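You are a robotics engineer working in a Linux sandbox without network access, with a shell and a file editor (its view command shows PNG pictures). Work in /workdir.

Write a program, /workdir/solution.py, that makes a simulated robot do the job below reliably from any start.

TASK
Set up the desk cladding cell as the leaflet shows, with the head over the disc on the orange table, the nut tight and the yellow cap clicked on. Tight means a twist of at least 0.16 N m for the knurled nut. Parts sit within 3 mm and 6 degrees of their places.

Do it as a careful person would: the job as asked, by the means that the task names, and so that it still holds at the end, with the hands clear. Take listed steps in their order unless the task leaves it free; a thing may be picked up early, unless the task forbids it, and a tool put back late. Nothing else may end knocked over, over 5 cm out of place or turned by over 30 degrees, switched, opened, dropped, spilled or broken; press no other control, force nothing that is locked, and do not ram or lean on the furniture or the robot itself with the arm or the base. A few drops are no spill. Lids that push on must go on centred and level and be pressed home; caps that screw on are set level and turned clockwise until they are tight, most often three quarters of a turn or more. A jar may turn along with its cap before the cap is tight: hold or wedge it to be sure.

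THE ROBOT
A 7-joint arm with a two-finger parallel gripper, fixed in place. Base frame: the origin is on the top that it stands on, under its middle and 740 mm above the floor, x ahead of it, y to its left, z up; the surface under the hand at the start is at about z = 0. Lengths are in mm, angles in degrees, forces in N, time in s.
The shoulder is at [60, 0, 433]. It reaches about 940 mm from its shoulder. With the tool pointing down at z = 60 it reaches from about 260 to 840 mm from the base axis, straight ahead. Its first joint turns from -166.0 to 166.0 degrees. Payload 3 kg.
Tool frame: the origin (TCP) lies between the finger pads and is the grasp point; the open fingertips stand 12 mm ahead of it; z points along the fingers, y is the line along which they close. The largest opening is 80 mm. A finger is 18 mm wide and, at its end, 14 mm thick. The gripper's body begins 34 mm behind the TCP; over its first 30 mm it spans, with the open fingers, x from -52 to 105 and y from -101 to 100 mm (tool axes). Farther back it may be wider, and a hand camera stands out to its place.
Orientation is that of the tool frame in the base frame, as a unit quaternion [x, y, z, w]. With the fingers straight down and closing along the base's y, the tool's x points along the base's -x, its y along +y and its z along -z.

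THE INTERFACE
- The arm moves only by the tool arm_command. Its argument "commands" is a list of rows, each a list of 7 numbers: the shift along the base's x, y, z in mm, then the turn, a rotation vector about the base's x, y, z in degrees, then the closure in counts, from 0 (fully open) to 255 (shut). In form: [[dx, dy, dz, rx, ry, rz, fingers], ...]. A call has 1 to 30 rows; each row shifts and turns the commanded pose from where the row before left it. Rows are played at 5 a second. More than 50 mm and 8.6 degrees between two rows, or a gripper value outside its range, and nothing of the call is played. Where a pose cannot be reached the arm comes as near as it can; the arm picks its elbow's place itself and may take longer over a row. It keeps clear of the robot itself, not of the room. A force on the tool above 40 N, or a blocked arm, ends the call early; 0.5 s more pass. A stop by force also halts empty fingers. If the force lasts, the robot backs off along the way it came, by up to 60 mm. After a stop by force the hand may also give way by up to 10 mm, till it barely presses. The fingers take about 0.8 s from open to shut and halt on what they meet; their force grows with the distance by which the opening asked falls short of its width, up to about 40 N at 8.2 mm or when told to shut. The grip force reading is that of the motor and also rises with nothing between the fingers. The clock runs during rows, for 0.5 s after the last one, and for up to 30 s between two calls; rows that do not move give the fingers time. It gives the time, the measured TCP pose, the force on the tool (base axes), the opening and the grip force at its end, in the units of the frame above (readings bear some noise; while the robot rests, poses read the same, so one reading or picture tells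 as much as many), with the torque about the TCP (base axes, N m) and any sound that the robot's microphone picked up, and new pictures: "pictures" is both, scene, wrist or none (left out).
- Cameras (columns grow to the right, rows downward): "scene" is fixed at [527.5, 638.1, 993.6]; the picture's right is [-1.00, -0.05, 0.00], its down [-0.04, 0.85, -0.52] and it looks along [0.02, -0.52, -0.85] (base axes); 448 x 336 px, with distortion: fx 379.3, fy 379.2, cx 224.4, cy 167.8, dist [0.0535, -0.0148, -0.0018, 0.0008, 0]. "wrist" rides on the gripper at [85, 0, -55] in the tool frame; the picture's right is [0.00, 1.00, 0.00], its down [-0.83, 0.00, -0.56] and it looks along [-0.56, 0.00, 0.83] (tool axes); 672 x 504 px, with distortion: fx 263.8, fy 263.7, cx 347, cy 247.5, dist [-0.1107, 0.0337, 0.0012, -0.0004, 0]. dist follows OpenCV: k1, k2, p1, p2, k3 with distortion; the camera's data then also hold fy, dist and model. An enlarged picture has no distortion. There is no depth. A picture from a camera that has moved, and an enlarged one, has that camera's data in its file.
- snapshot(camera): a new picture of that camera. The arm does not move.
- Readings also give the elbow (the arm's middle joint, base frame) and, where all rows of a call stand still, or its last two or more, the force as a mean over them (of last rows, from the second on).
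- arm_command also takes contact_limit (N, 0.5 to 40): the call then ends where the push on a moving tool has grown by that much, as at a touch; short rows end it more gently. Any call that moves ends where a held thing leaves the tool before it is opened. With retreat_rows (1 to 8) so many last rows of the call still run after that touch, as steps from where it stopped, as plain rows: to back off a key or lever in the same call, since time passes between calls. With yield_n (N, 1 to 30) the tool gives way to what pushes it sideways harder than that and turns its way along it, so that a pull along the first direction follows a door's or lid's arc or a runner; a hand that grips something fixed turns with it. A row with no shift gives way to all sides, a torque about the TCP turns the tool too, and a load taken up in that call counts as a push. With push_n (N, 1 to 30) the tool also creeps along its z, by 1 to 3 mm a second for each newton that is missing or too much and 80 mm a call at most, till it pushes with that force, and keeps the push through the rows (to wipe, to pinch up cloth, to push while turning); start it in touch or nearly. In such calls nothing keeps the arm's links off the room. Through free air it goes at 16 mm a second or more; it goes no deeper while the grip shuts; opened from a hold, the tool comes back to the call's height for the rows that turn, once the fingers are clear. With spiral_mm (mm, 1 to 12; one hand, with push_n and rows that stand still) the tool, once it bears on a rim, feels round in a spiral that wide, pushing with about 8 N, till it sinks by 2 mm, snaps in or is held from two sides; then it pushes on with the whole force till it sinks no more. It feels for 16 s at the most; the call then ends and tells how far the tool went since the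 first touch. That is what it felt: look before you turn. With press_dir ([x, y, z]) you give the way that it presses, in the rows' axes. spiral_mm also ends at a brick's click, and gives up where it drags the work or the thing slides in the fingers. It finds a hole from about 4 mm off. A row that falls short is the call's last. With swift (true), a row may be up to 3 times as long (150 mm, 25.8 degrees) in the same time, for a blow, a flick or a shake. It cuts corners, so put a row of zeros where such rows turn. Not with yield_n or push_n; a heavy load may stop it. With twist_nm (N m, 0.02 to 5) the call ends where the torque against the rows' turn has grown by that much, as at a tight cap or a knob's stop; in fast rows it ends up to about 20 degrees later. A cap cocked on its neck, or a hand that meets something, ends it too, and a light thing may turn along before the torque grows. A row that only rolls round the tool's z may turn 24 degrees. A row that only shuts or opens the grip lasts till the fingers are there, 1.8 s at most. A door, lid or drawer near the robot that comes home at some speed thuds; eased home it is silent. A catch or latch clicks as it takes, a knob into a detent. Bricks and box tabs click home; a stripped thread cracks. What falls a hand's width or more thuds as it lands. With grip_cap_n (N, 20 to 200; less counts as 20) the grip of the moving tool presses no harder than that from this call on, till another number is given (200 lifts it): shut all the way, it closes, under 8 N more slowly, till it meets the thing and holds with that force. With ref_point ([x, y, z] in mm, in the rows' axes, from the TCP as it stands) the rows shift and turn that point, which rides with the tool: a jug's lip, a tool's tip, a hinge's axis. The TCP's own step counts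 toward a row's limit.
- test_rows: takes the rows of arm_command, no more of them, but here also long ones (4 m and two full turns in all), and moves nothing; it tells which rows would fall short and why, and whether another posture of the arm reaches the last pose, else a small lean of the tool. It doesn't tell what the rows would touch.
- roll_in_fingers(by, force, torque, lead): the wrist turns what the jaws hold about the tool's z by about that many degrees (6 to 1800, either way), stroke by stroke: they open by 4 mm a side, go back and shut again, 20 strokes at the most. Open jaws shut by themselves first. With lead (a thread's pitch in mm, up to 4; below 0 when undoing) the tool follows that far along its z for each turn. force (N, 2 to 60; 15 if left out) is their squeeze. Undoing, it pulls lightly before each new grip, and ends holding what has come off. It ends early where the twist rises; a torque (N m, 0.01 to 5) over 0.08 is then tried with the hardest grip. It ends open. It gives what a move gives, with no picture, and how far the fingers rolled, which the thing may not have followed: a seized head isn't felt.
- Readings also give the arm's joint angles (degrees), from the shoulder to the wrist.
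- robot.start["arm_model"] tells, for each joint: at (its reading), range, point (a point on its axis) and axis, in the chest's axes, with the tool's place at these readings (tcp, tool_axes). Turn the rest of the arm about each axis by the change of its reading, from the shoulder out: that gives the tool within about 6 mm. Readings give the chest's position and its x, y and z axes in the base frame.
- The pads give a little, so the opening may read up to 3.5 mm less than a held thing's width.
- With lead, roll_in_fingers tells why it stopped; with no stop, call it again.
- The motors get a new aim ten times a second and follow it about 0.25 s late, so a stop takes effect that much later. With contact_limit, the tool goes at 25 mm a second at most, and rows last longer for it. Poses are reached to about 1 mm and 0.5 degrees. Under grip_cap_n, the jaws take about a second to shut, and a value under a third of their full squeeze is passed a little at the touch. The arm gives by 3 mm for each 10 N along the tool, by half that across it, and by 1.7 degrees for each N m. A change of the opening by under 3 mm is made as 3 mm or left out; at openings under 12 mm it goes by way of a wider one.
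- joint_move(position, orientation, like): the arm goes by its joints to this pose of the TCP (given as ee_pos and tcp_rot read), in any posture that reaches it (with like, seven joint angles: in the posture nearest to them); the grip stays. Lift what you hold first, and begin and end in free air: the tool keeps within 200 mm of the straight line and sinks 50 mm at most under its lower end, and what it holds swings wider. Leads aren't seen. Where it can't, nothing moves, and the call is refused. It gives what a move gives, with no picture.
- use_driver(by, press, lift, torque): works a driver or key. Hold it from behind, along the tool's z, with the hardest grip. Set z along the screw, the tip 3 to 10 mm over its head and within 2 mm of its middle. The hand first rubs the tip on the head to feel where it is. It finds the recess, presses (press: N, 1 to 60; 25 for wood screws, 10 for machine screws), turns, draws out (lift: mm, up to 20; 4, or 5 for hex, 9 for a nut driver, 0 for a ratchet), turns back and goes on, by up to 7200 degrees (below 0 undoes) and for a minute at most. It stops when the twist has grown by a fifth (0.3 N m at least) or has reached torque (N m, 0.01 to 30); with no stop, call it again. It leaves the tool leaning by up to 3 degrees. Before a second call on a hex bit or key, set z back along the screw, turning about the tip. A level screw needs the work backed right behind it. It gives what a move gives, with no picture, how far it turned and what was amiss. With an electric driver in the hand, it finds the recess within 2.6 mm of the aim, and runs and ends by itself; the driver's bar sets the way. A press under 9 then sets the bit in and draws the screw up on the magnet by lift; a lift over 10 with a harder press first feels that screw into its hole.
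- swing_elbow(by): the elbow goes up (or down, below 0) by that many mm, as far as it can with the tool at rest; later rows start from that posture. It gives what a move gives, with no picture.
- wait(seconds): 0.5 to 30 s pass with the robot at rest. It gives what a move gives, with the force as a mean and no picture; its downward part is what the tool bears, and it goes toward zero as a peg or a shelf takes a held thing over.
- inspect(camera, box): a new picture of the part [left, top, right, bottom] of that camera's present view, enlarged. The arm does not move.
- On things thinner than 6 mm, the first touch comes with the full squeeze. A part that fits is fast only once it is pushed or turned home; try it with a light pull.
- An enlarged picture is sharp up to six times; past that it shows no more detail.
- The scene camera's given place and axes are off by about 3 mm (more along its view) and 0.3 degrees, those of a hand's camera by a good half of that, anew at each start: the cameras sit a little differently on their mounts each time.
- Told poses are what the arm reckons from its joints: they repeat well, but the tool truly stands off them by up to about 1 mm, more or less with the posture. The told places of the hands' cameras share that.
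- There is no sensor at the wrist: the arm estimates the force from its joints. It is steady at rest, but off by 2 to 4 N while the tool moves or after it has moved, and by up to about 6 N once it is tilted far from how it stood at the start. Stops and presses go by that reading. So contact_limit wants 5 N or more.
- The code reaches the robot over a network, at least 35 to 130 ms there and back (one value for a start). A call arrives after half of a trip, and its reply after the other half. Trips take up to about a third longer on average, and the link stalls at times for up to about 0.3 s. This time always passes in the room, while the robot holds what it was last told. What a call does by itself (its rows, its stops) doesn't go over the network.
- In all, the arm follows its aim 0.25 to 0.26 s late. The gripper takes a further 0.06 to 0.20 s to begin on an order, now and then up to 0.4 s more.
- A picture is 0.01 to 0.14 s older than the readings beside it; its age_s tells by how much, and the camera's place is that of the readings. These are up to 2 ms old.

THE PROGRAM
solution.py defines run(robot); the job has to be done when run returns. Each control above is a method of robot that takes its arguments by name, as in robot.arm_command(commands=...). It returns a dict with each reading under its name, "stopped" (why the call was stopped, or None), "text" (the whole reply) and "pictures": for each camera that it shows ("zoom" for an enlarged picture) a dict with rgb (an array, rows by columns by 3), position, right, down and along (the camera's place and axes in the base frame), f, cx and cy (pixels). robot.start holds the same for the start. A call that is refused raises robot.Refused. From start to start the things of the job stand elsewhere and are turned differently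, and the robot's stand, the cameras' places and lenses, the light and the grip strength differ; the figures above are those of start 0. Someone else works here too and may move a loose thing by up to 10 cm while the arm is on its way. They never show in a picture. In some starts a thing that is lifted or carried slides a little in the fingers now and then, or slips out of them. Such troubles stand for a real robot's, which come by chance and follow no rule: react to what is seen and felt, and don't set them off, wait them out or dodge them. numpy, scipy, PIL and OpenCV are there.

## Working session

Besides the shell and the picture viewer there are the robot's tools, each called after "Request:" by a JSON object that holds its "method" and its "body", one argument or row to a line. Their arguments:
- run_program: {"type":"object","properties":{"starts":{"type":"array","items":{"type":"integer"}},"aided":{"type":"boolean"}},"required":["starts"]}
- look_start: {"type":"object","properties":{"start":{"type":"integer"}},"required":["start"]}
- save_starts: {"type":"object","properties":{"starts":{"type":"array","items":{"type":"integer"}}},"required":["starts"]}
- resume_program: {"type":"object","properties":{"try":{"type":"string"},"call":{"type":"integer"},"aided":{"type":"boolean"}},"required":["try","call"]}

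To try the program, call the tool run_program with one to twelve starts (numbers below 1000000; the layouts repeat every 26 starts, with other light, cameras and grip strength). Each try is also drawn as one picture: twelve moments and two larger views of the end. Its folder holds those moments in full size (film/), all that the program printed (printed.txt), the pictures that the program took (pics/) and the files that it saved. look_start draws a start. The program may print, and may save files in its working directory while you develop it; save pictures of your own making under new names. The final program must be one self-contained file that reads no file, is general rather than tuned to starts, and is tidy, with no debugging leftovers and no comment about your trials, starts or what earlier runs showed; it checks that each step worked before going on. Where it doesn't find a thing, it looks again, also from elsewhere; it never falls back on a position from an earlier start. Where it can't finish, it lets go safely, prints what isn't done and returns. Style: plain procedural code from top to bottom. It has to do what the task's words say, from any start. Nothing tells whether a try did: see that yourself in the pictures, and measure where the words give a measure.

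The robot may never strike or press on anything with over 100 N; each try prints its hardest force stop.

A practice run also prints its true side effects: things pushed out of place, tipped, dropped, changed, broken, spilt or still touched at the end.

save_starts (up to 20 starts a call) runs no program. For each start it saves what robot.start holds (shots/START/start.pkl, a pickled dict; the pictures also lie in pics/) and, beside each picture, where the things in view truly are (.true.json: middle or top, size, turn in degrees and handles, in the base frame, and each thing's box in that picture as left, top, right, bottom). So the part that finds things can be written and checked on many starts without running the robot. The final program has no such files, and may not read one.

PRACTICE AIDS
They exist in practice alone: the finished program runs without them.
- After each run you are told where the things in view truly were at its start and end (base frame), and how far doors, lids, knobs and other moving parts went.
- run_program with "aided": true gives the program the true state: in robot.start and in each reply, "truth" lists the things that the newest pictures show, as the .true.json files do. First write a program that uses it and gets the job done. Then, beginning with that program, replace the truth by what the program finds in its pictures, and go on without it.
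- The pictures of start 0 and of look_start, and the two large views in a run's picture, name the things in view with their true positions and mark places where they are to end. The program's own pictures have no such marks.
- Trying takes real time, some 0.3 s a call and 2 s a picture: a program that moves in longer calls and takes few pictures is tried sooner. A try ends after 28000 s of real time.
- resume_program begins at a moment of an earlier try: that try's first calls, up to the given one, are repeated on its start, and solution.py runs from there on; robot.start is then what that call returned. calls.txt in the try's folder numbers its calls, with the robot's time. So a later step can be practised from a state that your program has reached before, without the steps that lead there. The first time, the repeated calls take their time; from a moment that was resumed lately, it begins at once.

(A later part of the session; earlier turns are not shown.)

```bash
cd /workdir && cat src/10_geometry.py src/20_things.py src/05_debug.py
```

```text
"""Sets up the desk cladding cell in the leaflet's order.

Every thing is a solid made of boxes and rods. Its edges are fitted to the hand camera's pictures,
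grasps and paths are checked against a height map of the desk, and each part is measured once more
in the hand, over its place, and after it is let go. Lengths are in mm; poses are 4 x 4 matrices.
"""
from collections import namedtuple
from contextlib import suppress
from functools import lru_cache
from itertools import islice, product
from types import SimpleNamespace

import cv2
import numpy as np
from scipy.fft import fft2, ifft2
from scipy.linalg import block_diag
from scipy.ndimage import gaussian_filter
from scipy.spatial.transform import Rotation


class Trouble(Exception):
    """A step did not go as it should."""


Seat = namedtuple("Seat", "host at depth drop")
S = SimpleNamespace()
X, Y, Z = np.eye(3)


# ---------------------------------------------------------------- poses and solids

def turn(axis, degrees):
    return Rotation.from_rotvec(np.radians(degrees) * np.asarray(axis, float)).as_matrix()


def pose(position=(0, 0, 0), rotation=None):
    T = np.eye(4)
    T[:3, 3] = position
    if rotation is not None:
        T[:3, :3] = rotation
    return T


def nudge(step):
    """The pose of a small step: a shift, then a rotation vector in degrees."""
    return pose(step[:3], turn(step[3:], 1))


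def about(centre, step):
    return pose(centre) @ nudge(step) @ pose(-centre)


def lifted(T, height):
    return pose(Z * height) @ T


def apply(T, points):
    return np.asarray(points, float) @ T[:3, :3].T + T[:3, 3]


def unapply(T, points):
    return (np.asarray(points, float) - T[:3, 3]) @ T[:3, :3]


def unit(v):
    return v / (np.linalg.norm(v, axis=-1, keepdims=True) + 1e-9)


def angle(u, v):
    return np.degrees(np.arccos(np.clip(unit(u) @ unit(v), -1, 1)))


def rotation_between(A, B):
    """The rotation vector, in degrees and base axes, that turns pose A into pose B."""
    return Rotation.from_matrix(B[:3, :3] @ A[:3, :3].T).as_rotvec(degrees=True)


def swing(u, v):
    """The least rotation that takes direction u to direction v."""
    axis = np.cross(u, v)
    if np.linalg.norm(axis) < 1e-6:
        axis = np.cross(u, X if abs(u[0]) < 0.9 else Y)
    return turn(unit(axis), angle(u, v))


def box(x, y, z0, z1, a, b, a1=None, b1=None, cut=False):
    """An upright box with half sizes a, b at its foot and a1, b1 at its top; a cut one is a hole."""
    return False, x, y, z0, z1, a, b, a1 or a, b1 or b, cut


def rod(x, y, z0, z1, r, r1=None, cut=False):
    return True, x, y, z0, z1, r, r, r1 or r, r1 or r, cut


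def distance(shape, points):
    """Signed distance of points from a solid, below zero inside."""
    x, y, z = np.moveaxis(np.asarray(points, np.float32), -1, 0)
    solid = np.full(x.shape, 1e4, np.float32)
    hollow = solid.copy()
    for is_rod, cx, cy, z0, z1, a, b, a1, b1, cut in shape:
        dz = np.maximum(z0 - z, z - z1)
        if (a, b) != (a1, b1):
            share = np.clip((z - z0) / (z1 - z0), 0, 1)
            a, b = a + (a1 - a) * share, b + (b1 - b) * share
        if is_rod:
            side = np.hypot(x - cx, y - cy) - a
            outside = np.maximum(side, 0) ** 2
        else:
            dx, dy = np.abs(x - cx) - a, np.abs(y - cy) - b
            side, outside = np.maximum(dx, dy), np.maximum(dx, 0) ** 2 + np.maximum(dy, 0) ** 2
        d = np.sqrt(outside + np.maximum(dz, 0) ** 2) + np.minimum(np.maximum(side, dz), 0)
        if cut:
            hollow = np.minimum(hollow, d)
        else:
            solid = np.minimum(solid, d)
    return np.maximum(solid, -hollow)


@lru_cache(None)
def skin(shape, step):
    """Points about a step apart on the faces of a solid, its holes taken as filled."""
    def spread(lo, hi):
        return np.linspace(lo, hi, int(np.ceil((hi - lo) / step)) + 1)

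    points = []
    for is_rod, x, y, z0, z1, a0, b0, a1, b1, cut in shape:
        for z in [] if cut else spread(z0, z1):
            a, b = np.interp(z, (z0, z1), (a0, a1)), np.interp(z, (z0, z1), (b0, b1))
            if is_rod:
                rings = [(r, spread(0, 2 * np.pi * r) / r) for r in (spread(0.1, a) if z in (z0, z1) else [a])]
                u, v = np.concatenate([[r * np.cos(phi), r * np.sin(phi)] for r, phi in rings], 1)
            else:
                u, v = np.meshgrid(spread(-a, a), spread(-b, b))
                keep = (np.abs(u) == a) | (np.abs(v) == b) | (z in (z0, z1))
                u, v = u[keep], v[keep]
            points.append(np.stack([x + u, y + v, np.full(len(u), z)], 1))
    return np.concatenate(points)


@lru_cache(None)
def middle(shape):
    points = skin(shape, 6)
    return (points.min(0) + points.max(0)) / 2


@lru_cache(None)
def radius(shape):
    return np.linalg.norm(skin(shape, 6) - middle(shape), axis=1).max()


def hidden(shape, points, eye):
    """Which points the solid hides from the eye, all in the solid's own frame."""
    length = np.linalg.norm(eye - points, axis=1)
    ray = unit(eye - points)
    along = np.full(len(points), 0.5)
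    hit = np.zeros(len(points), bool)
    live = np.arange(len(points))
    for _ in range(70):
        if not len(live):
            break
        d = distance(shape, points[live] + ray[live] * along[live, None])
        hit[live[d < -0.2]] = True
        along[live] += np.maximum(d, np.minimum(0.5 + 0.1 * along[live], 2))
        live = live[(d >= -0.2) & (along[live] < length[live])]
    return hit


def edges(shape, eye, step):
    """Points on the edges and outlines of a solid that the eye sees, and the edges' directions."""
    points, directions = [], []

    def add_line(p, q):
        p, q = np.array(p, float), np.array(q, float)
        n = int(np.clip(np.linalg.norm(q - p) / step, 3, 50))
        points.append(p + (np.arange(n)[:, None] + 0.5) / n * (q - p))
        directions.append(np.tile(unit(q - p), (n, 1)))

    for is_rod, x, y, z0, z1, a0, b0, a1, b1, cut in shape:
        for z, a, b in (z0, a0, b0), (z1, a1, b1):
            if is_rod:
                phi = np.linspace(0, 2 * np.pi, int(np.clip(2 * np.pi * a / step, 10, 120)), endpoint=False)
                points.append(np.stack([x + a * np.cos(phi), y + a * np.sin(phi), np.full(len(phi), z)], 1))
                directions.append(np.stack([-np.sin(phi), np.cos(phi), np.zeros(len(phi))], 1))
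            else:
                for s in -1, 1:
                    add_line([x - a, y + s * b, z], [x + a, y + s * b, z])
                    add_line([x + s * a, y - b, z], [x + s * a, y + b, z])
        if is_rod:
            ratio = (a0 + (a1 - a0) * (eye[2] - z0) / (z1 - z0)) / (np.hypot(eye[0] - x, eye[1] - y) + 1e-6)
            sides = [] if cut or abs(ratio) > 0.98 else [-np.arccos(ratio), np.arccos(ratio)]
            phi = np.arctan2(eye[1] - y, eye[0] - x) + np.array(sides)
            corners = zip(np.cos(phi), np.sin(phi))
        else:
            corners = (-1, -1), (-1, 1), (1, -1), (1, 1)
        for u, v in corners:
            add_line([x + u * a0, y + v * b0, z0], [x + u * a1, y + v * b1, z1])
    points, directions = np.concatenate(points), np.concatenate(directions)
    keep = np.abs(distance(shape, points)) < 0.15
    keep[keep] = ~hidden(shape, points[keep], eye)
    return points[keep], directions[keep]


# ---------------------------------------------------------------- the kit and the robot's hand
# The cell's frame: origin under the middle of its plate, x toward the post's side, y toward the disc's.

def rail(x, y, foot, along_x):
    def piece(z0, z1, length, width, mouth, cut):
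        sizes = (length, width, length, mouth) if along_x else (width, length, mouth, length)
        return box(x, y, foot + z0, foot + z1, *sizes, cut=cut)

    return piece(0, 16, 89.6, 7.4, 7.4, False), piece(0, 12, 86.4, 2.8, 2.8, True), piece(12, 16, 86.4, 2.8, 4.4, True)


RACK_SLOTS = [pose([15, -172 - 56 * i, 6]) for i in range(4)]
TUBE = np.array([100, 312.5, 90.5])
TABLE_AND_POST = (box(-22, 0, 30, 44, 50, 80), rod(-22, 38, 38, 44, 28.7, cut=True), box(-22, -42, 38, 44, 28.7, 22.7, cut=True),
                  rod(58, 38, 8, 16, 22), rod(58, 38, 16, 100, 17), box(58, 38, 100, 141, 8, 8),
                  box(58, 38, 141, 143.5, 8, 8, 6, 6), rod(58, 38, 143.5, 158, 3.95))
SHAPES = {
    "cell": TABLE_AND_POST,
    "plate": (*TABLE_AND_POST, box(0, 0, 0, 8, 107.5, 116), *rail(98, 0, 8, False), *rail(-98, 0, 8, False),
              *rail(0, 105, 8, True), *rail(0, -105, 8, True)),
    "rack": (box(15, -255.5, 0, 6, 95, 104.3), *(p for T in RACK_SLOTS for p in rail(*T[:3, 3], True))),
    "holder": (box(100, 243, 0, 14, 32, 98), rod(*TUBE[:2], 14, TUBE[2], 21), rod(*TUBE[:2], 14, TUBE[2], 17.2, cut=True),
               rod(100, 176.5, 4, 14, 14.6, cut=True), rod(100, 244.5, 4, 14, 11.6, cut=True)),
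    "leaflet": (box(0, 0, 0, 297, 1, 210),),
    "wall": (box(470, 100, 1496, 1500, 50, 900),),
    "stand": (box(-22, 45, 60, 100, 180, 172), rod(60, 0, 100, 500, 72), box(-20, 0, 100, 250, 80, 95),
              rod(-160, 170, 100, 1000, 45)),
    "disc": (rod(0, 0, 0, 18, 27.8),),
    "block": (box(0, 0, 0, 24, 22, 28), box(0, 12, 20, 24, 13.5, 8, cut=True), box(0, -12, 20, 24, 13.5, 8, cut=True)),
    "collar": (rod(0, 0, 0, 22, 17), rod(0, 0, 0, 22, 12, cut=True)),
    "arm": (box(0, 0, 0, 22, 22, 62), box(0, 40, 0, 22, 8.35, 8.35, cut=True), rod(0, -40, 0, 22, 16.5, cut=True)),
    "nut": (rod(0, 0, 0, 15, 13.85), rod(0, 0, 0, 15, 4.3, cut=True)),
    "nozzle": (rod(0, 0, 0, 52, 4.2, 16), rod(0, 0, 52, 74, 16), rod(0, 0, 74, 86, 20.9), rod(0, 0, 56, 86, 11.9, cut=True)),
    "body": (rod(0, 0, 0, 10, 11), rod(0, 0, 10, 48, 21.9), rod(0, 0, 37, 48, 14.45, cut=True), rod(0, 0, 0, 37, 6.9, cut=True)),
    "lens": (rod(0, 0, 0, 10, 14), rod(0, 0, 10, 35, 18), rod(0, 0, 35, 44, 5.1)),
    "cap": (rod(0, 0, 0, 14.5, 9.5), rod(0, 0, 14.5, 16, 9.5, 8), rod(0, 0, 0, 11, 5.3, cut=True)),
    "guard": (box(0, 0, 0, 52, 85, 1.88),),
}
PANELS = ["panel 1", "panel 2", "panel 3"]
SHAPES.update({name: (box(0, 0, 0, 125, 85, 1.88),) for name in PANELS})
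SHEETS = PANELS + ["guard"]
FIXED = ["cell", "plate", "rack", "holder", "wall"]
ROOM = ["stand", "wall"]
ROUND = ["disc", "collar", "nut", "nozzle", "body", "lens", "cap"]
LOOSE = ["disc", "block", "collar", "arm", "nut", "nozzle", "body", "lens", "cap"]

# The ways a part can rest on the desk, as rotation vectors; upright comes first.
UPRIGHT, ON_SIDE, ON_END, ON_HEAD = (0, 0, 0), (0, 90, 0), (90, 0, 0), (0, 180, 0)
ON_CONE, TIP_UP = (0, 77.3, 0), (0, 102, 0)
RESTS = {"disc": [UPRIGHT], "block": [UPRIGHT, ON_HEAD, ON_SIDE, ON_END], "collar": [UPRIGHT, ON_SIDE],
         "arm": [UPRIGHT, ON_SIDE], "nut": [UPRIGHT, ON_SIDE], "nozzle": [UPRIGHT, ON_CONE, ON_HEAD],
         "body": [UPRIGHT, ON_SIDE, ON_HEAD], "lens": [UPRIGHT, ON_SIDE, ON_HEAD], "cap": [UPRIGHT, ON_SIDE, ON_HEAD]}
LEANING = {"nozzle": [ON_SIDE, TIP_UP]}

# What a part may lie on: a height, and the things that make it.
FLOORS = [(0, ()), (8, ("plate",)), (44, ("cell", "plate")), (14, ("holder",)), (22, ("rack", "plate")), (100, ("stand",))]

# Bounds of redness, blueness and brightness against the picture's own, in logarithms.
ANY = -9, 9
COLOURS = {"disc": ((-0.05, 0.25), (-0.25, 0.05), ANY), "block": ((-0.13, 0.15), (-0.2, 0.1), (-1.1, 9)),
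           "collar": ((-0.15, 0.08), (-0.08, 0.14), (-0.85, 9)), "arm": ((0.2, 9), (-0.15, 0.25), ANY),
           "nut": ((-0.05, 0.3), (-0.9, -0.1), ANY), "nozzle": ((0.07, 0.5), (-0.5, 0), ANY),
           "body": ((-9, -0.08), (0.17, 9), ANY), "lens": ((-0.18, 0.15), (-0.1, 0.22), (-9, -0.45)),
           "cap": ((-0.05, 0.28), (-9, -0.3), ANY)}

# Where the pads' middle may hold a part: x, y, z, the turn of the jaws from the part's y, their width, and a cost.
# A rough grip serves only to set the part aside.
ROUGH = 5
GRIPS = {
    "disc": [(0, 0, 17, 0, 55.6, 0), (0, 0, 20.5, 0, 55.6, 0.5)],
    "block": [(0, 0, z, spin, width, cost) for z, cost in ((18, 0), (21.5, 0.3), (12, 1)) for spin, width in ((90, 44), (0, 56))],
    "collar": [(0, 0, 19, 0, 34, 0), (0, 0, 14, 0, 34, 0), (0, 0, 22, 0, 34, 0.8)],
    "arm": [(0, y, z, spin, 44, abs(y - 10) / 25 + (z - 13) / 8) for y in (10, 28, -10, 46, -30) for z in (13, 16, 22)
            for spin in (90, 270)] + [(0, -57.9, 13, spin, 8.2, ROUGH) for spin in (0, 180)],
    "nut": [(0, 0, 11.5, 0, 27.7, 0), (0, 0, 15, 0, 27.7, 0.5), (0, 0, 7.5, 0, 27.7, 0.5)],
    "nozzle": [(0, 0, 85, 0, 41.8, 0), (0, 0, 80, 0, 41.8, 0), (0, 0, 88, 0, 41.8, 0.6), (0, 0, 60, 0, 32, 0)],
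    "body": [(0, 0, 36, 0, 43.8, 0), (0, 0, 28, 0, 43.8, 0.2), (0, 0, 44, 0, 43.8, 0.5)],
    "lens": [(0, 0, 27, 0, 36, 0), (0, 0, 23, 0, 36, 0.3), (0, 0, 33, 0, 36, 0.8)],
    "cap": [(0, 0, 11.5, 0, 19, 0), (0, 0, 15, 0, 19, 0.8), (0, 0, 7.5, 0, 19, 0.8)],
}
GRIPS.update({name: [(x, 0, SHAPES[name][0][4] - depth, 0, 4, abs(x) / 25 + (18 - depth) / 25)
                     for x in range(-70, 71, 10) for depth in (18, 9, 4)] for name in SHEETS})

# Seats: the thing that takes a part, the part's pose on it, how far it goes in, and from how high it may be let go.
SEATS = {
    "disc": ("cell", pose([-22, 38, 38]), 6, 0), "block": ("cell", pose([-22, -42, 38], turn(Z, 90)), 6, 0),
    "collar": ("cell", pose([58, 38, 100]), 58, 12), "arm": ("cell", pose([18, 38, 122], turn(Z, -90)), 36, 0),
    "nut": ("cell", pose([58, 38, 144]), 14, 0), "nozzle": ("arm", pose([0, -40, -52]), 74, 9),
    "body": ("nozzle", pose([0, 0, 76]), 10, 0), "lens": ("body", pose([0, 0, 38]), 10, 0),
    "cap": ("lens", pose([0, 0, 35]), 9, 0),
    "panel 1": ("plate", pose([0, 105, 8]), 16, 0), "panel 2": ("plate", pose([98, 0, 8], turn(Z, 90)), 16, 0),
    "panel 3": ("plate", pose([0, -105, 8]), 16, 0), "guard": ("plate", pose([-98, 0, 8], turn(Z, 90)), 16, 12.5),
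}
SEATS = {name: Seat(*entry) for name, entry in SEATS.items()}
LAST_BIT = {"nut": 7, "cap": 3}
IN_TUBE = Seat("holder", pose(TUBE - 74 * Z), 74, 30)
IN_RACK = [Seat("rack", slot, 16, 0) for slot in RACK_SLOTS]

WOBBLY_NOZZLE = (rod(0, 0, 0, 92, 28),)

PALM = (box(0, 0, -105, -34, 31, 101, 20, 101),)
HAND = PALM + (box(-41, 0, -83, -44, 11, 17), box(90, 0, -82, -46, 17, 13), box(52, 0, -98, -68, 24, 5),
               rod(0, 0, -165, -105, 45), box(0, -60, -147, -105, 36, 27))
PAD, JAW_ROOM = 3, 11
REGRASP = 4
DOWN = np.diag([-1.0, 1.0, -1.0])


def fingers(opening):
    pieces = (-6, 12, 0, 14.3, 9), (-15, -6, 9, 19, 10), (-24, -15, 14, 24.5, 10.5), (-34, -24, 12, 24.5, 11)
    return tuple(box(0, side * (round(opening) + inner + outer) / 2, z0, z1, width, (outer - inner) / 2)
                 for side in (-1, 1) for z0, z1, inner, outer, width in pieces)


# ---- debugging aids, left out of the final build
import os, pickle, time
np.set_printoptions(precision=2, suppress=True, linewidth=220)
DBG = SimpleNamespace(file=None, t0=time.time(), truth={}, sim=0, n=0, quiet=False, colour=False, save=True)
def log(*a):
    if DBG.quiet: return
    if DBG.file is None: DBG.file = open("log.txt", "w")
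    print(f"[{DBG.sim:.0f}s {time.time()-DBG.t0:.0f}r]", *[round(float(x), 2) if isinstance(x, (float, np.floating)) else x for x in a], file=DBG.file, flush=True)
def dbg_reply(r):
    DBG.sim = r["time"]; DBG.n += 1
    odd = [l for l in r["text"].split("\n") if l.split(":")[0] not in ("time", "ee_pos", "tcp_rot", "force", "moment", "opening", "grip_force", "joint angles", "elbow", "chest position", "chest axes", "joints allow a turn about the tool's z of", "mean force", "stops so far")]
    log("   .", r["ee_pos"], "F", r["force"], "op", r["opening"], r["grip_force"], "q", np.round(r["joint angles"]).astype(int), *odd)
    seen = {}; DBG.latest = r.get("truth", [])
    for t in r.get("truth", []):
        k = t["name"]; seen[k] = seen.get(k, 0) + 1; k += str(seen[k])
        old = DBG.truth.get(k)
        if old and "panel" not in k and (np.linalg.norm(np.subtract(old["centre"], t["centre"])) > 1.5 or abs(old["tilt"] - t["tilt"]) > 1):
            log("      truth", t["name"], t["centre"], "yaw", t["yaw"], "tilt", t["tilt"])
        DBG.truth[k] = t
def dump(name, what):
    pickle.dump(what, open(name + ".pkl", "wb"))


def dbg_view(view):
    if DBG.quiet or not DBG.save: return
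    DBG.views = getattr(DBG, "views", 0) + 1
    d = {k: v for k, v in vars(view).items() if k != "soft"}
    d["rgb"] = cv2.imencode(".png", d["rgb"])[1]
    dump(f"view{DBG.views:03d}", dict(view=d, things=dict(S.things), held=S.held, in_hand=getattr(S, "in_hand", None), opening=S.opening, mount_error=S.mount_error, seated={k: tuple(v) for k, v in S.seated.items()}))
    log("      view", DBG.views)


TRUE_NAMES = dict(disc="workpiece", block="die", collar="collar", arm="head arm", nut="nut", nozzle="nozzle", body="body", lens="lens", cap="dust", guard="guard")
def dbg_true(name, T):
    c = apply(T, middle(SHAPES[name]))
    ts = [t for t in getattr(DBG, "latest", []) if TRUE_NAMES.get(name, "panel") in t["name"]]
    if not ts: return "unseen"
    t = min(ts, key=lambda t: np.linalg.norm(t["centre"] - c))
    return f"TRUE-EST {np.round(t['centre'] - c, 1)} tilt {t['tilt']}/{angle(T[:3, 2], Z):.1f}"
def dbg_final():
    seen = []
    for cam in "scene", "wrist":
        S.robot.snapshot(camera=cam); note(S.robot.wait(seconds=0.5)); seen += DBG.latest
    DBG.latest, ideal, out = seen, dict(S.things), []
    for name, seat in SEATS.items():
        ideal[name] = ideal[seat.host] @ seat.at
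        out.append(name + " " + dbg_true(name, ideal[name]).replace("TRUE-EST ", "").split("/")[0])
    log("FINAL", "; ".join(out))
```

```bash
cd /workdir && cat src/30_arm.py src/40_pictures.py
```

```text
# ---------------------------------------------------------------- the arm's joints

def learn_arm(start):
    model, origin, axes = start["arm_model"], np.array(start["chest position"]), np.array(start["chest axes"])
    S.rest = np.radians(model["at"])
    S.low, S.high = np.radians(np.array(model["range"]) + [4, -4]).T
    S.low[3] = np.radians(33)
    S.pivots, S.axes = np.array(model["point"]) @ axes + origin, unit(np.array(model["axis"]) @ axes)
    S.rest_tool = pose(np.array(model["tcp"]) @ axes + origin,
                       Rotation.from_matrix((np.array(model["tool_axes"]) @ axes).T).as_matrix())
    S.shoulder = S.pivots[0]


def forward(joints):
    """Tool poses, and the joints' pivots and axes, for rows of joint angles."""
    n = len(joints)
    R, shift = np.tile(np.eye(3), (n, 1, 1)), np.zeros((n, 3))
    pivots, axes = np.empty((n, 7, 3)), np.empty((n, 7, 3))
    for j in range(7):
        pivots[:, j], axes[:, j] = R @ S.pivots[j] + shift, R @ S.axes[j]
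        K, a = np.cross(np.eye(3), S.axes[j]), (joints[:, j] - S.rest[j])[:, None, None]
        R = R @ (np.eye(3) + np.sin(a) * K + (1 - np.cos(a)) * (K @ K))
        shift = pivots[:, j] - R @ S.pivots[j]
    T = np.tile(np.eye(4), (n, 1, 1))
    T[:, :3, :3], T[:, :3, 3] = R, shift
    return T @ S.rest_tool, pivots, axes


def inverse(tools, joints):
    """Joint angles near the given ones for each tool pose, and whether they reach it."""
    joints, left = np.clip(joints, S.low, S.high), np.arange(len(tools))
    for _ in range(25):
        T, pivots, axes = forward(joints[left])
        twist = Rotation.from_matrix(tools[left, :3, :3] @ T[:, :3, :3].transpose(0, 2, 1)).as_rotvec()
        error = np.concatenate([(tools[left, :3, 3] - T[:, :3, 3]) / 300, twist], 1)
        J = np.concatenate([np.cross(axes, T[:, None, :3, 3] - pivots) / 300, axes], 2)
        off = np.linalg.norm(error, axis=1) > 0.002
        left, error, J = left[off], error[off], J[off]
        if not len(left):
            break
        for _ in range(2):
            step = (J @ np.linalg.solve(J.transpose(0, 2, 1) @ J + 5e-4 * np.eye(6), error[..., None]))[..., 0]
            J = J * ~((joints[left] <= S.low) & (step < 0) | (joints[left] >= S.high) & (step > 0))[..., None]
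        joints[left] = np.clip(joints[left] + step / np.maximum(1, np.abs(step).max(1, keepdims=True) / 0.4), S.low, S.high)
    return joints, ~np.isin(np.arange(len(tools)), left)


def awkwardness(joints):
    room = np.degrees(np.minimum(joints - S.low, S.high - joints))
    return (1.2 * joints[..., 2] ** 2 + 0.4 * joints[..., 4] ** 2
            + (np.maximum(0, 1 - room / [15, 10, 15, 12, 15, 15, 25]) ** 2).sum(-1))


def postures(tools, ground, rise=0):
    """The easiest joint angles for each tool pose and their awkwardness, infinite where there are none.

    The tool must also be able to go straight up from there by the rise.
    """
    seeds = np.radians([[-1.2 * swung, 15, swung, 115, 0, 45, 0] for swung in (0, -45, 45)]
                       + [[0, 20, 0, 150, flipped, 0, 0] for flipped in (-140, 140)])
    tools = np.repeat(tools, len(seeds), 0)
    start, reach = np.tile(seeds, (len(tools) // len(seeds), 1)), tools[:, :2, 3] - S.shoulder[:2]
    start[:, 0] += np.arctan2(reach[:, 1], reach[:, 0])
    spin = forward(start)[0][:, :3, :3].transpose(0, 2, 1) @ tools[:, :3, :3]
    roll, midway = np.arctan2(spin[:, 1, 0] - spin[:, 0, 1], spin[:, 0, 0] + spin[:, 1, 1]), (S.low[6] + S.high[6]) / 2
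    start[:, 6] = (roll - midway + np.pi) % (2 * np.pi) + midway - np.pi
    joints, good = inverse(tools, start)
    good &= arm_room(ground, joints) > 0
    cost = np.full(len(tools), np.inf)
    if good.any():
        above, reached = inverse(lifted(tools[good], rise), joints[good])
        reached &= np.abs(above - joints[good]).max(1) < 0.7
        cost[good] = np.where(reached, np.maximum(awkwardness(joints[good]), awkwardness(above)), np.inf)
    best = len(seeds) * np.arange(len(tools) // len(seeds)) + cost.reshape(-1, len(seeds)).argmin(1)
    return joints[best], cost[best]


# ---------------------------------------------------------------- room to move

MAP_CORNER, MAP_SIZE = np.array([-700, -1100]), (960, 1104)


def grow(heights, cells):
    return cv2.dilate(heights, cv2.getStructuringElement(cv2.MORPH_ELLIPSE, (2 * cells + 1, 2 * cells + 1)))


def map_index(points, pitch=2):
    index = ((points[..., :2] - MAP_CORNER) / pitch).astype(int)
    return tuple(np.clip(index[..., k], 0, MAP_SIZE[k] * 2 // pitch - 1) for k in (0, 1))


def height_map(without=(), floor=0):
    """Heights of all known things on a 2 mm grid, widened by 2, 6 and 14 mm and by the arm's girth."""
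    heights = np.full(MAP_SIZE, floor, np.float32)
    for name, T in S.things.items():
        if name not in without and name != S.held:
            shape = WOBBLY_NOZZLE if name == "nozzle" and T[2, 2] > 0.9 and T[2, 3] < 10 else SHAPES[name]
            points = apply(T, skin(shape, 4 if name in ROOM + ["leaflet"] else 1.4))
            np.maximum.at(heights, map_index(points), points[:, 2])
    tight = grow(heights, 1)
    wide = grow(tight, 2)
    coarse = heights.reshape(MAP_SIZE[0] // 4, 4, -1, 4).max((1, 3))
    girth = np.max([grow(coarse, cells) + rise for cells, rise in ((8, 22), (7, 42), (5, 57), (3, 63))], 0)
    return SimpleNamespace(bare=heights, tight=tight, wide=wide, roomy=grow(wide, 4), girth=girth)


def headroom(heights, poses, points):
    """For each pose, how far the points that ride with it stay above the heights."""
    world = points.astype(np.float32) @ poses[:, :3, :3].transpose(0, 2, 1).astype(np.float32) + poses[:, None, :3, 3]
    return (world[..., 2] - heights[map_index(world)]).min(1, initial=np.inf)


def arm_room(ground, joints):
    """How far the wrist, the forearm and the elbow stay above the things on the desk."""
    T, pivots, axes = forward(joints)
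    wrist, side, back = pivots[:, 5], axes[:, 5], -axes[:, 4]
    balls = np.stack([T[:, :3, 3] - 205 * T[:, :3, 2], wrist, wrist + 70 * side, wrist + 60 * (side + back),
                      wrist + 50 * side + 130 * back, wrist + 25 * side + 200 * back, wrist + 270 * back, pivots[:, 3]], 1)
    own_base = np.linalg.norm(balls[..., :2] - S.shoulder[:2], axis=-1) < 230
    own_base[:, :5] = False
    return np.where(own_base, 99, balls[..., 2] - ground.girth[map_index(balls, 8)]).min(1)


def arm_solids():
    """The links of the arm as rods, each with its pose."""
    (tool,), (pivots,), _ = forward(S.joints[None])
    ends = S.shoulder * [1, 1, 0], S.shoulder, pivots[3], pivots[5], tool[:3, 3] - 190 * tool[:3, 2]
    return {f"link {k}": ((rod(0, 0, -50, 50 + round(np.linalg.norm(last - first), -1), 72),), pose(first, swing(Z, last - first)))
            for k, (first, last) in enumerate(zip(ends, ends[1:]))}


def carried_points():
    points = [skin(HAND, 14), skin(fingers(S.opening), 10)]
    if S.held:
        points.append(apply(S.in_hand, skin(SHAPES[S.held], 9)))
    return np.concatenate(points)


# ---------------------------------------------------------------- moving

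def note(reply):
    """Keeps the readings of a reply."""
    S.tool = pose(reply["ee_pos"], Rotation.from_quat(reply["tcp_rot"]).as_matrix())
    S.joints, S.opening, S.force = np.radians(reply["joint angles"]), reply["opening"], np.array(reply["force"])
    S.heard += str(reply.get("heard", ""))
    dbg_reply(reply)  #DBG
    return reply


def play(rows, **options):
    """Plays rows, and keeps track of the pose that the arm is told to hold."""
    for first in range(0, len(rows), 30):
        batch = np.array(rows[first:first + 30], float)
        reply = note(S.robot.arm_command(commands=[[*row, S.closure] for row in batch.tolist()], **options))
        for row in batch:
            S.aim = about(S.aim[:3, 3], row) @ S.aim
        if reply["stopped"] or "push_n" in options or "out of reach" in reply["text"]:
            S.aim = S.tool
            break
    return reply


def steps_between(first, last, stride):
    step = np.concatenate([last[:3, 3] - first[:3, 3], rotation_between(first, last)])
    n = int(max(np.linalg.norm(step[:3]) / stride, np.linalg.norm(step[3:]) / 6)) + 1
    return [step / n] * n


def off_by(tool):
    return np.linalg.norm(tool[:3, 3] - S.tool[:3, 3]), np.linalg.norm(rotation_between(S.tool, tool))


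def check_arrival(tool, reply):
    if S.held and S.opening < S.held_width - 2:
        raise Trouble(f"the {S.held} slipped in the fingers")
    if reply["stopped"] or max(off_by(tool)) > 4:
        raise Trouble(f"the arm stopped {off_by(tool)[0]:.0f} mm short: {reply['stopped']}")


def line(*tools, stride=25, **options):
    """Goes through the poses in straight lines."""
    rows = [row for first, last in zip((S.aim,) + tools, tools) for row in steps_between(first, last, stride)]
    check_arrival(tools[-1], play(rows, **options))


def closure_for(opening):
    return int(round(255 * (1 - np.clip(opening, 0, 80) / 80.2)))


def set_jaws(opening):
    S.closure = closure_for(opening)
    play([np.zeros(6)] * 2)


def by_joints(tool, joints, halvings=3):
    """Goes to a pose in the given posture. A way that the robot refuses is taken in halves."""
    try:
        reply = note(S.robot.joint_move(position=tool[:3, 3].tolist(), like=np.degrees(joints).tolist(),
                                        orientation=Rotation.from_matrix(tool[:3, :3]).as_quat().tolist()))
    except S.robot.Refused:
        log("   refused", halvings, np.degrees(S.joints).round(), np.degrees(joints).round())  #DBG
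        if not halvings:
            return line(tool)
        halfway = (S.joints + joints) / 2
        by_joints(forward(halfway[None])[0][0], halfway, halvings - 1)
        return by_joints(tool, joints, halvings - 1)
    log("   posture off", np.degrees(S.joints - joints).round()) if np.abs(S.joints - joints).max() > 0.2 else 0  #DBG
    S.aim = tool if max(off_by(tool)) < 2 else S.tool
    check_arrival(tool, reply)


def sweep(first, last):
    """Joint angles at short steps along the way between two postures."""
    return np.linspace(first, last, int(np.abs(last - first).max() / 0.03) + 2)


def straight_up(tool, joints):
    """Poses from this one upward, as far as the arm gets, each with its joint angles."""
    way = [(tool, joints)]
    while tool[2, 3] < 430:
        tool = lifted(tool, 45)
        (joints,), (good,) = inverse(tool[None], joints[None])
        if not good or np.abs(joints - way[-1][1]).max() > 0.35:
            break
        way.append((tool, joints))
    return way


def climb(way, ground, points):
    """A way that gets higher than the straight one, found by trying small swerves, leans and swings of the elbow."""
    ways = [way[:k + 1] for k in range(len(way))]
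    for _ in range(40):
        ways.sort(key=lambda way: 30 * awkwardness(way[-1][1]) + 4 * len(way) - way[-1][0][2, 3])
        if ways[0][-1][0][2, 3] > 380:
            break
        parents = [ways[int(k) % len(ways)] for k in S.chance.exponential(12, 120)]
        steps = S.chance.normal([0, 0, 22, 0, 0, 0], [20, 20, 16, 5, 5, 4], (120, 6)) * S.chance.uniform(0.3, 1.3, (120, 1))
        tools = np.array([about(way[-1][0][:3, 3], step) @ way[-1][0] for way, step in zip(parents, steps)])
        before = np.array([way[-1][1] for way in parents])
        after, good = inverse(tools, before + S.chance.normal(0, 0.12, before.shape))
        good &= (np.abs(after - before).max(1) < 0.4) & (arm_room(ground, after) > 0)
        for share in 1, 0.65, 0.3:
            between = forward(before[good] + share * (after - before)[good])[0]
            good[good] = headroom(ground.wide, between, points) > 4
        ways += [parents[k] + [(tools[k], after[k])] for k in np.flatnonzero(good)]
    return ways[0]


def crossing(ups, downs, ground, points):
    """The stops of the lowest clear way from the foot of one way up to the foot of another, or None."""
    cramped = arm_room(ground, S.joints[None])[0] <= 5
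    for i, j in sorted(np.ndindex(len(ups), len(downs)), key=sum):
        path = sweep(ups[i][1], downs[j][1])
        poses, clear = forward(path)[0], arm_room(ground, path) > 5
        if clear[clear[:12].argmax() * cramped:].all() and headroom(ground.roomy, poses, points).min() > 18:
            length = np.linalg.norm(np.diff(poses[:, :3, 3], axis=0), axis=1).sum()
            between = np.linspace(0, len(path) - 1, int(length / 350) + 2)[1:-1].astype(int)
            log("travel", i, j, "to", downs[0][0][:3, 3], "q", np.degrees(downs[0][1]).round())  #DBG
            return ups[1:i + 1] + [(poses[k], path[k]) for k in between] + downs[j::-1]


def travel(tool, joints, ground):
    """Goes by the joints to a pose in free air: up, across as low as is clear, and down."""
    points, ends = carried_points(), (straight_up(S.tool, S.joints), straight_up(tool, joints))
    stops = crossing(*ends, ground, points)
    for _ in range(3):
        log("climbing") if not stops else 0  #DBG
        stops = stops or crossing(*[climb(way, ground, points) for way in ends], ground, points)
    if not stops:
        raise Trouble("there is no clear way for the arm")
    for stop in stops:
        by_joints(*stop)
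# ---------------------------------------------------------------- pictures

def make_view(picture, camera=None):
    """A picture with its camera's pose T, corrected as far as that camera is known, and with what may hide things in it."""
    T = pose(picture["position"], Rotation.from_matrix(
        np.stack([picture["right"], picture["down"], picture["along"]], 1)).as_matrix())
    rgb = np.asarray(picture["rgb"])
    view = SimpleNamespace(T=T, f=picture["f"], centre=np.array([picture["cx"], picture["cy"]]), lens=picture.get("dist"),
                           rgb=rgb, soft=cv2.GaussianBlur(rgb.astype(np.float32) + 20, (0, 0), 0.8),
                           in_front={}, mask=None, slack=0)
    view.level = np.percentile(view.soft.mean(2), 75)
    if camera == "wrist":
        view.tool = pose(S.tool[:3, 3], T[:3, :3] @ S.mount[:3, :3].T)
        view.T = view.tool @ S.mount @ nudge(S.mount_error)
        view.in_front = {"hand": (PALM + fingers(S.opening), view.tool)}
    if camera == "scene":
        view.tool, view.T, view.slack = S.tool, S.cameras["scene"].T, 0.3
        view.in_front = {"hand": (HAND + fingers(S.opening), S.tool), **arm_solids()}
    if S.held:
        view.in_front[S.held] = SHAPES[S.held], view.tool @ S.in_hand
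    dbg_view(view)  #DBG
    return view


def project(view, points):
    local = unapply(view.T, points)
    flat = local[..., :2] / np.maximum(local[..., 2:], 1e-3)
    if view.lens is not None:
        k1, k2, p1, p2 = view.lens[:4]
        x, y = flat[..., 0], flat[..., 1]
        r2 = np.minimum(x * x + y * y, 6)
        gain = 1 + k1 * r2 + k2 * r2 * r2
        flat = np.stack([x * gain + 2 * p1 * x * y + p2 * (r2 + 2 * x * x),
                         y * gain + p1 * (r2 + 2 * y * y) + 2 * p2 * x * y], -1)
    return view.centre + view.f * flat


def in_picture(view, pixels, border=3):
    return ((pixels > border) & (pixels < np.array(view.rgb.shape[1::-1]) - 1 - border)).all(-1)


def sample(image, pixels):
    """An image's values at any array of pixel places."""
    flat = pixels.reshape(-1, 2).astype(np.float32)
    grid = np.concatenate([flat, np.zeros((-len(flat) % 2048, 2), np.float32)]).reshape(-1, 2048, 2)
    values = cv2.remap(image, grid, None, cv2.INTER_LINEAR, borderMode=cv2.BORDER_REPLICATE)
    return values.reshape(grid.size // 2, -1)[:len(flat)].reshape(pixels.shape[:-1] + (-1,))


def enlarged(camera, frame):
    return make_view(S.robot.inspect(camera=camera, box=np.round(frame).astype(int).tolist())["pictures"]["zoom"], camera)


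def close_up(points, margin=0, camera="wrist"):
    """A new view, enlarged round some points."""
    S.cameras["wrist"].T = S.tool @ S.mount
    whole = S.cameras[camera]
    size = np.array(whole.rgb.shape[1::-1])
    pixels = np.clip(project(whole, points), 0, size)
    spare = margin * whole.f / np.linalg.norm(np.mean(points, 0) - whole.T[:3, 3])
    half = size / 2 * np.clip(((np.ptp(pixels, axis=0) + 2 * spare + 8) / size).max(), 1 / 6, 0.98)
    centre = np.clip((pixels.min(0) + pixels.max(0)) / 2, half, size - half)
    return enlarged(camera, np.concatenate([centre - half, centre + half]))


def look_down(spot, height, ground, face=None):
    """Takes the hand's camera over a spot, or as near as the arm gets; or to one side, to see a face that points so."""
    tools, costs = [], []
    inward = unit((S.shoulder - spot) * [1, 1, 0])
    for back, side in product((-160, -80, 0, 80, 160, 240, 320), [0] if face is None else (-150, 0, 150)):
        shift = back * inward + side * np.cross(Z, inward)
        eye = np.array([*spot[:2], height]) + shift
        for yaw in range(0, 360, 45):
            R = swing(-Z, unit(spot - eye)) @ turn(Z, yaw) @ turn(Y, 16) @ DOWN
            tools.append(pose(eye - R @ S.mount[:3, 3], R))
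            costs.append(np.linalg.norm(shift) / 60 + (0 if face is None else max(0, 140 - abs(shift @ face)) / 15))
    joints, effort = postures(np.array(tools), ground)
    cost = costs + effort + 0.3 * np.abs(joints - S.joints).max(1)
    cost[headroom(ground.roomy, np.array(tools), carried_points()) < 25] = np.inf
    if not np.isfinite(cost.min()):
        raise Trouble("the camera can't be taken there")
    travel(tools[cost.argmin()], joints[cost.argmin()], ground)


def overview():
    """A view, enlarged twice, of what lies ahead of the fingers."""
    width, height = S.cameras["wrist"].rgb.shape[1::-1]
    return enlarged("wrist", [width / 4, height / 14, 3 * width / 4, height / 14 + height / 2])


def begin(robot):
    S.robot, S.held, S.closure, S.mount_error = robot, None, 0, np.zeros(6)
    S.things, S.seated, S.heard = {"stand": pose()}, {}, ""
    S.chance = np.random.default_rng(0)
    learn_arm(robot.start)
    note(robot.start)
    S.aim = S.tool
    S.cameras = {name: make_view(picture) for name, picture in robot.start["pictures"].items()}
    S.mount = np.linalg.inv(S.tool) @ S.cameras["wrist"].T
```

```bash
cd /workdir && cat src/50_fitting.py
```

```text
# ---------------------------------------------------------------- fitting solids to pictures

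def in_sight(view, name, points):
    """Which points lie in the picture with no other known thing in front of them."""
    eye = view.T[:3, 3]
    pixels = project(view, points)
    keep = in_picture(view, pixels)
    if view.mask is not None and keep.any():
        keep &= sample(view.mask, pixels)[:, 0] > 0.5
    ignored = SHEETS + ROOM + [S.held] + (FIXED if name in FIXED else ["cell"])
    others = {other: (SHAPES[other], T) for other, T in S.things.items() if other not in ignored}
    for other, (shape, T) in {**others, **view.in_front}.items():
        if other != name and keep.any():
            ray, offset = unit(points - eye), apply(T, middle(shape)) - eye
            near = keep & (np.linalg.norm(np.cross(ray, offset), axis=1) < radius(shape) + 1)
            keep[near] = ~hidden(shape, unapply(T, points[near]), unapply(T, eye))
    return keep


def edges_in_view(view, name, T):
    """The edges of a thing that a view should show. Of a sheet only the outline counts."""
    shape, eye = SHAPES[name], unapply(T, view.T[:3, 3])
    points, directions = edges(shape, eye, np.clip(radius(shape) / 25, 1, 4))
    keep = in_sight(view, name, apply(T, points))
    if name in SHEETS:
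        outward = points - middle(shape)
        on_face = np.abs(outward) > skin(shape, 6).max(0) - middle(shape) - 0.01
        keep &= (on_face & (outward * (eye - points) > 0)).sum(1) < 2
    return points[keep], directions[keep]


def edge_offsets(view, points, directions, reach):
    """For each edge point: the way across the edge, how far that way the picture's edge lies, and its clearness."""
    across = unit(np.cross(points - view.T[:3, 3], directions))
    pitch = max(np.median(unapply(view.T, points)[:, 2]) / view.f, reach / 25, 0.12)
    reach = max(reach, 1.5 * pitch)
    steps = pitch * np.arange(-int(reach / pitch) - 2, int(reach / pitch) + 3)
    here = project(view, points)
    sideways, along = project(view, points + across) - here, project(view, points + directions * 1.5 * pitch) - here
    profile = sum(sample(view.soft, (here + k * along)[:, None] + steps[:, None] * sideways[:, None]) for k in (-1, 0, 1))
    slope = np.linalg.norm(profile[:, 2:] - profile[:, :-2], axis=2) / profile.mean((1, 2))[:, None]
    before, peak, after, steps = slope[:, :-2], slope[:, 1:-1], slope[:, 2:], steps[2:-2]
    score = (peak >= before) * (peak > after) * (peak > 0.045) * np.minimum(peak, 0.4) * np.exp(-3 * (steps / reach) ** 2)
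    best = np.arange(len(points)), score.argmax(1)
    between = 0.5 * (before - after)[best] / (before - 2 * peak + after - 1e-6)[best]
    offset = steps[best[1]] + pitch * np.clip(between, -0.5, 0.5)
    return across, offset, (score[best] > 0) * np.minimum(peak[best] / 0.12, 1) / (1 + (2.5 * offset / reach) ** 2) ** 2


def levers(points, across, centre):
    """How the edges move across themselves with a shift and with a turn, in degrees, about a centre."""
    return np.concatenate([across, np.radians(np.cross(points - centre, across))], 1)


def fit(name, guess, views, doubt, reach=4, axes=np.eye(3), slack=0.15, mount_doubt=0.001):
    """The pose T that best explains the views, with the share and the surplus length of edges that they confirm.

    doubt tells how far the guess may be off in shifts along, and turns about, the given axes. Each view's
    camera may be off by the slack, and all of them alike by mount_doubt; that error is given too.
    """
    frame = np.kron(np.eye(2), axes)
    camera_doubt = np.kron([max(slack, view.slack) for view in views] + [mount_doubt], [1, 1, 1, 0.1, 0.1, 0.1])
    prior = block_diag(np.diag(camera_doubt ** -2.0), frame @ np.diag(np.asarray(doubt, float) ** -2) @ frame.T)
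    centre, steps, T = apply(guess, middle(SHAPES[name])), np.zeros((len(views) + 2, 6)), guess
    views = [SimpleNamespace(**vars(view), first=view.T) for view in views]
    for k, reach in enumerate(np.geomspace(reach, 0.7, 9 if reach < 7 else 15)):
        if k % 3 == 0:
            outlines = [edges_in_view(view, name, T) for view in views]
        normal, pull, shown = prior.copy(), -prior @ steps.ravel(), []
        for i, (view, (points, directions)) in enumerate(zip(views, outlines)):
            if len(points) > 20:
                world = apply(T, points)
                across, offset, weight = edge_offsets(view, world, directions @ T[:3, :3].T, reach)
                shown.append(np.sqrt(weight))
                J = np.zeros((len(points), len(steps), 6))
                J[:, i] = J[:, -2] = -levers(unapply(view.T, world), across @ view.T[:3, :3], 0)
                J[:, -1] = levers(world, across, centre + steps[-1, :3])
                J, weight = J.reshape(len(points), -1), 2 * weight / max(reach, 1)
                normal, pull = normal + J.T @ (J * weight[:, None]), pull + J.T @ (weight * offset)
        steps += np.linalg.solve(normal, pull).reshape(-1, 6)
        T = about(centre, steps[-1]) @ guess
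        for view, step in zip(views, steps):
            view.T = view.first @ nudge(step + steps[-2])
    newest = shown[-1].mean() if shown else 0
    shown = np.concatenate(shown + [np.zeros(5)])
    return SimpleNamespace(T=T, share=shown.mean(), newest=newest, surplus=(shown - 0.45).sum(), mount_error=steps[-2])


def scan(name, T, views, frame, spans, count=3):
    """The poses near T whose edges match the views best. Spans list shifts along, and turns about, a frame's axes."""
    steps = np.array(list(product(*map(np.atleast_1d, spans))), float)
    turns, score = turn(steps[:, 3:], 1).astype(np.float32), np.zeros(len(steps))
    for view in views:
        points, directions = edges_in_view(view, name, T)
        some = slice(None, None, 1 + len(points) // 200)
        points, directions = apply(T, points[some]), directions[some] @ T[:3, :3].T
        across = 0.9 * unit(np.cross(points - view.T[:3, 3], directions))
        local = SimpleNamespace(**{**vars(view), "T": np.linalg.inv(frame) @ view.T})
        for first in range(0, len(steps) * (len(points) > 20), 2000):
            batch = slice(first, first + 2000)
            a, b = (sample(view.soft, project(local, unapply(frame, points + side) @ turns[batch].transpose(0, 2, 1)
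                                              + steps[batch, None, :3])) for side in (across, -across))
            score[batch] += np.minimum(np.linalg.norm(a - b, axis=2) / (a + b).sum(2), 0.06).mean(1)
    found, leverage = [], np.repeat([1, np.radians(radius(SHAPES[name]))], 3)
    for _ in range(count):
        best = steps[score.argmax()]
        found.append(frame @ nudge(best) @ np.linalg.inv(frame) @ T)
        score[np.linalg.norm((steps - best) * leverage, axis=1) < 3] = -1
    return found


def tint(values):
    """Redness and blueness of logarithmic colours."""
    return values[..., 0] - values[..., 1], values[..., 2] - values[..., 1]


def colour_fits(name, T, views):
    """Whether the views show the part's colour where it would stand."""
    shape, colours = SHAPES[name], []
    surface = skin(shape, 4)[np.abs(distance(shape, skin(shape, 4))) < 0.2]
    for view in views:
        points = apply(T, surface[~hidden(shape, surface, unapply(T, view.T[:3, 3]))])
        points = points[in_sight(view, name, points)]
        if len(points):
            colours.append(np.log(sample(view.soft, project(view, points)) / view.level))
    if not colours:
        return False
    colour = np.median(np.concatenate(colours), 0)
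    log("      colour", name, np.array([*tint(colour), colour.mean()])) if DBG.colour else 0  #DBG
    return all(low <= value <= high for value, (low, high) in zip([*tint(colour), colour.mean()], COLOURS[name]))


def register(views, name, doubt):
    """Corrects the pose of views from the scene's camera by a thing whose own pose is known."""
    place, span, results = S.things[name], np.arange(-3 * doubt, 3.1 * doubt, 0.75), []
    for seen in scan(name, place, views, views[0].T, [span, span, 0, 0, 0, 0]):
        T = place @ np.linalg.inv(seen) @ views[0].T
        shifted = [SimpleNamespace(**{**vars(view), "T": T, "slack": 0}) for view in views]
        result = fit(name, place, shifted, [0.01] * 6, 2, slack=0.01, mount_doubt=doubt)
        results.append((result.share, T @ nudge(result.mount_error)))
    share, T = max(results, key=lambda result: result[0])
    log("register", name, share, unapply(T, S.things[name][:3, 3]) - unapply(views[0].T, S.things[name][:3, 3]), [round(float(r[0]), 2) for r in results])  #DBG
    if share > 0.4:
        for view in views:
            view.T = T


# ---------------------------------------------------------------- searching

def resting(name, rotation, spot=(0, 0)):
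    """The pose of a part that lies on the desk, turned so, with its middle over a spot."""
    centre = rotation @ middle(SHAPES[name])
    return pose([spot[0] - centre[0], spot[1] - centre[1], -(skin(SHAPES[name], 2) @ rotation[2]).min()], rotation)


def uncovered(view, without):
    """The view, with a mask of the pixels in which no known thing stands."""
    mask = np.pad(np.ones(np.subtract(view.rgb.shape[:2], 8), np.float32), 4)
    solids = {name: (SHAPES[name], T) for name, T in S.things.items() if name not in without}
    for shape, T in {**solids, **view.in_front}.values():
        for piece in shape:
            points = apply(T, skin((piece[:-1] + (False,),), 12))
            points = points[unapply(view.T, points)[:, 2] > 0.3 * np.linalg.norm(points - view.T[:3, 3], axis=1)]
            if len(points):
                cv2.fillConvexPoly(mask, cv2.convexHull(project(view, points).astype(np.int32)), 0)
    return SimpleNamespace(**{**vars(view), "mask": cv2.erode(mask, np.ones((7, 7)))})


def edge_map(views, places):
    """The edges that the views show on a level grid of places, as complex numbers."""
    total, weights = 0, 1e-6
    for view in views:
        pixels, rays = project(view, places), unit(view.T[:3, 3] - places)
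        blur = 0.7 * view.f / (view.T[2, 3] - places[0, 0, 2])
        flat = np.log(sample(cv2.GaussianBlur(view.soft, (0, 0), blur), pixels))
        field = ((cv2.Scharr(flat, -1, 0, 1) - 1j * cv2.Scharr(flat, -1, 1, 0)) ** 2).sum(2) / 32 ** 2
        weight = sample(view.mask, pixels)[..., 0] * (rays @ view.T[:3, 2] < 0) * rays[..., 2] ** 10
        total, weights = total + weight * field / (np.abs(field) + 0.06 ** 2), weights + weight
    return gaussian_filter(total / weights, 0.6).astype(np.complex64)


def likely_poses(name, stance, views, spot, spread):
    """Poses round a spot at which the upper edges of a thing in this stance match the views, the best first."""
    points, directions = edges(SHAPES[name], unapply(stance, Z * 1e5), 1.5)
    points, directions = apply(stance, points), directions @ stance[:3, :3].T
    height = np.percentile(points[:, 2], 55)
    keep = (np.abs(points[:, 2] - height) < 14) & (np.abs(directions[:, 2]) < 0.7)
    points, directions = points[keep] @ [1, 1j, 0], directions[keep] @ [1, 1j, 0]
    span = np.arange(-spread, spread, 2.0)
    places = np.stack(np.broadcast_arrays(spot[0] + span, spot[1] + span[:, None], height), -1)
    spectrum = fft2(edge_map(views, places))
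    standing = name in ROUND and abs(stance[2, 2]) > 0.99
    yaws = np.linspace(0, 360, 1 if standing else 24 + int(np.abs(points).max()), endpoint=False)
    scores = []
    for spin in np.exp(1j * np.radians(yaws)):
        pattern, at = np.zeros(spectrum.shape, np.complex64), np.round(points * spin / 2)
        np.add.at(pattern, (at.imag.astype(int), at.real.astype(int)), (directions * spin) ** 2 / len(points))
        scores.append(ifft2(spectrum * fft2(pattern).conj()).real)
    best, which = np.max(scores, 0), np.argmax(scores, 0)
    peaks = np.argwhere((best > 0.2) & (best == cv2.dilate(best, np.ones((7, 7)))))
    peaks = sorted(map(tuple, peaks), key=lambda peak: -best[peak])
    DBG.scores = [best[peak] for peak in peaks]  #DBG
    return [pose(places[peak] * [1, 1, 0], turn(Z, yaws[which[peak]])) @ stance for peak in peaks[:30]]


def clashes(name, T):
    points = apply(T, skin(SHAPES[name], 8))
    return any((distance(SHAPES[other], unapply(place, points)) < -1.5).mean() > 0.3
               for other, place in S.things.items() if other not in (name, S.held))


def search(name, views, spot, spread, floor=0, under=()):
    """The best fit of a part anywhere round a spot, or None. It may lie on the things named as under it."""
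    found, support = [], height_map([other for other in S.things if other not in under]).wide if under else None
    for rest in RESTS[name] + LEANING.get(name, []):
        masked = [uncovered(view, (name, *under, "holder" if rest == UPRIGHT else "")) for view in views]
        guesses = likely_poses(name, lifted(resting(name, turn(rest, 1)), floor), masked, spot, spread)
        guesses = [T for T in guesses if not under or support[map_index(apply(T, middle(SHAPES[name])))] > floor - 3]
        for T in islice((T for T in guesses if colour_fits(name, T, views) and not clashes(name, T)), 3):
            lean = 0.3 if rest == UPRIGHT else 5
            result = fit(name, T, masked, [8, 8, lean if len(views) > 1 else 0.3, lean, lean, 8], 5, slack=0.7)
            log("   cand", name, rest, apply(result.T, middle(SHAPES[name])), "tilt", round(angle(result.T[:3, 2], Z)), round(result.share, 2), round(result.surplus), np.array(DBG.scores[:3]))  #DBG
            if result.share > 0.45 and colour_fits(name, result.T, views):
                found.append(result)
        if rest == UPRIGHT and any(result.share > 0.52 for result in found):
            break
    return max(found, key=lambda result: result.surplus, default=None)


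def find_leaflet(views):
    """Tries poses behind the holder for the one whose outline parts warm paper from what is round it."""
    shifts = np.stack(np.meshgrid(np.arange(130, 330, 6), np.arange(200, 480, 8), 0), -1).reshape(-1, 1, 3)
    foot, side = np.linspace(-200, 200, 20), np.linspace(10, 200, 8)
    best, guess = -np.inf, None
    for yaw in np.arange(-21, 22, 1.5):
        lean, score = pose(rotation=turn(Z, yaw) @ turn(Y, 27)), 0
        rims = np.array([[(0, y, inset) for y in foot] + [(0, s * (210 - inset), z) for z in side for s in (-1, 1)]
                         for inset in (4, -5)])
        points = apply(S.things["cell"], apply(lean, rims)[:, None] + shifts)
        for view in views:
            pixels = project(view, points)
            inner, outer = np.log(sample(view.soft, pixels)) @ [1, 0, -0.6]
            score = score + (np.clip(inner - outer, -0.1, 0.1) * in_picture(view, pixels).all(0)).sum(1)
        if score.max() > best:
            best, guess = score.max(), S.things["cell"] @ pose(shifts[score.argmax(), 0]) @ lean
    return fit("leaflet", guess, views, [5, 5, 0.1, 0.1, 0.1, 1], slack=0.7).T


def orange_spot(view):
    """Where the largest orange patch of a view lies if it is the cell's table, or None."""
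    redness, blueness = tint(np.log(view.soft))
    count, _, stats, centres = cv2.connectedComponentsWithStats(((redness > 0.4) & (blueness < -0.1)).astype(np.uint8))
    if count < 2:
        return None
    largest = 1 + stats[1:, cv2.CC_STAT_AREA].argmax()
    ray = view.T[:3, :3] @ [*((centres[largest] - view.centre) / view.f), 1]
    depth = (44 - view.T[2, 3]) / min(ray[2], -0.1)
    return view.T[:3, 3] + ray * depth if stats[largest, cv2.CC_STAT_AREA] * (depth / view.f) ** 2 > 2500 else None


def find_cell(view):
    spot = orange_spot(view)
    guesses = [] if spot is None else likely_poses("cell", pose(), [uncovered(view, FIXED)], spot, 200)
    results = [fit("cell", T, [view], [9, 9, 0.3, 0.3, 0.3, 5], 6, slack=2) for T in guesses[:3]]
    log("cell", spot, [(round(r.share, 2), round(r.surplus)) for r in results], DBG.scores[:4])  #DBG
    return max((r for r in results if r.share > 0.5), key=lambda r: r.surplus, default=None)
```

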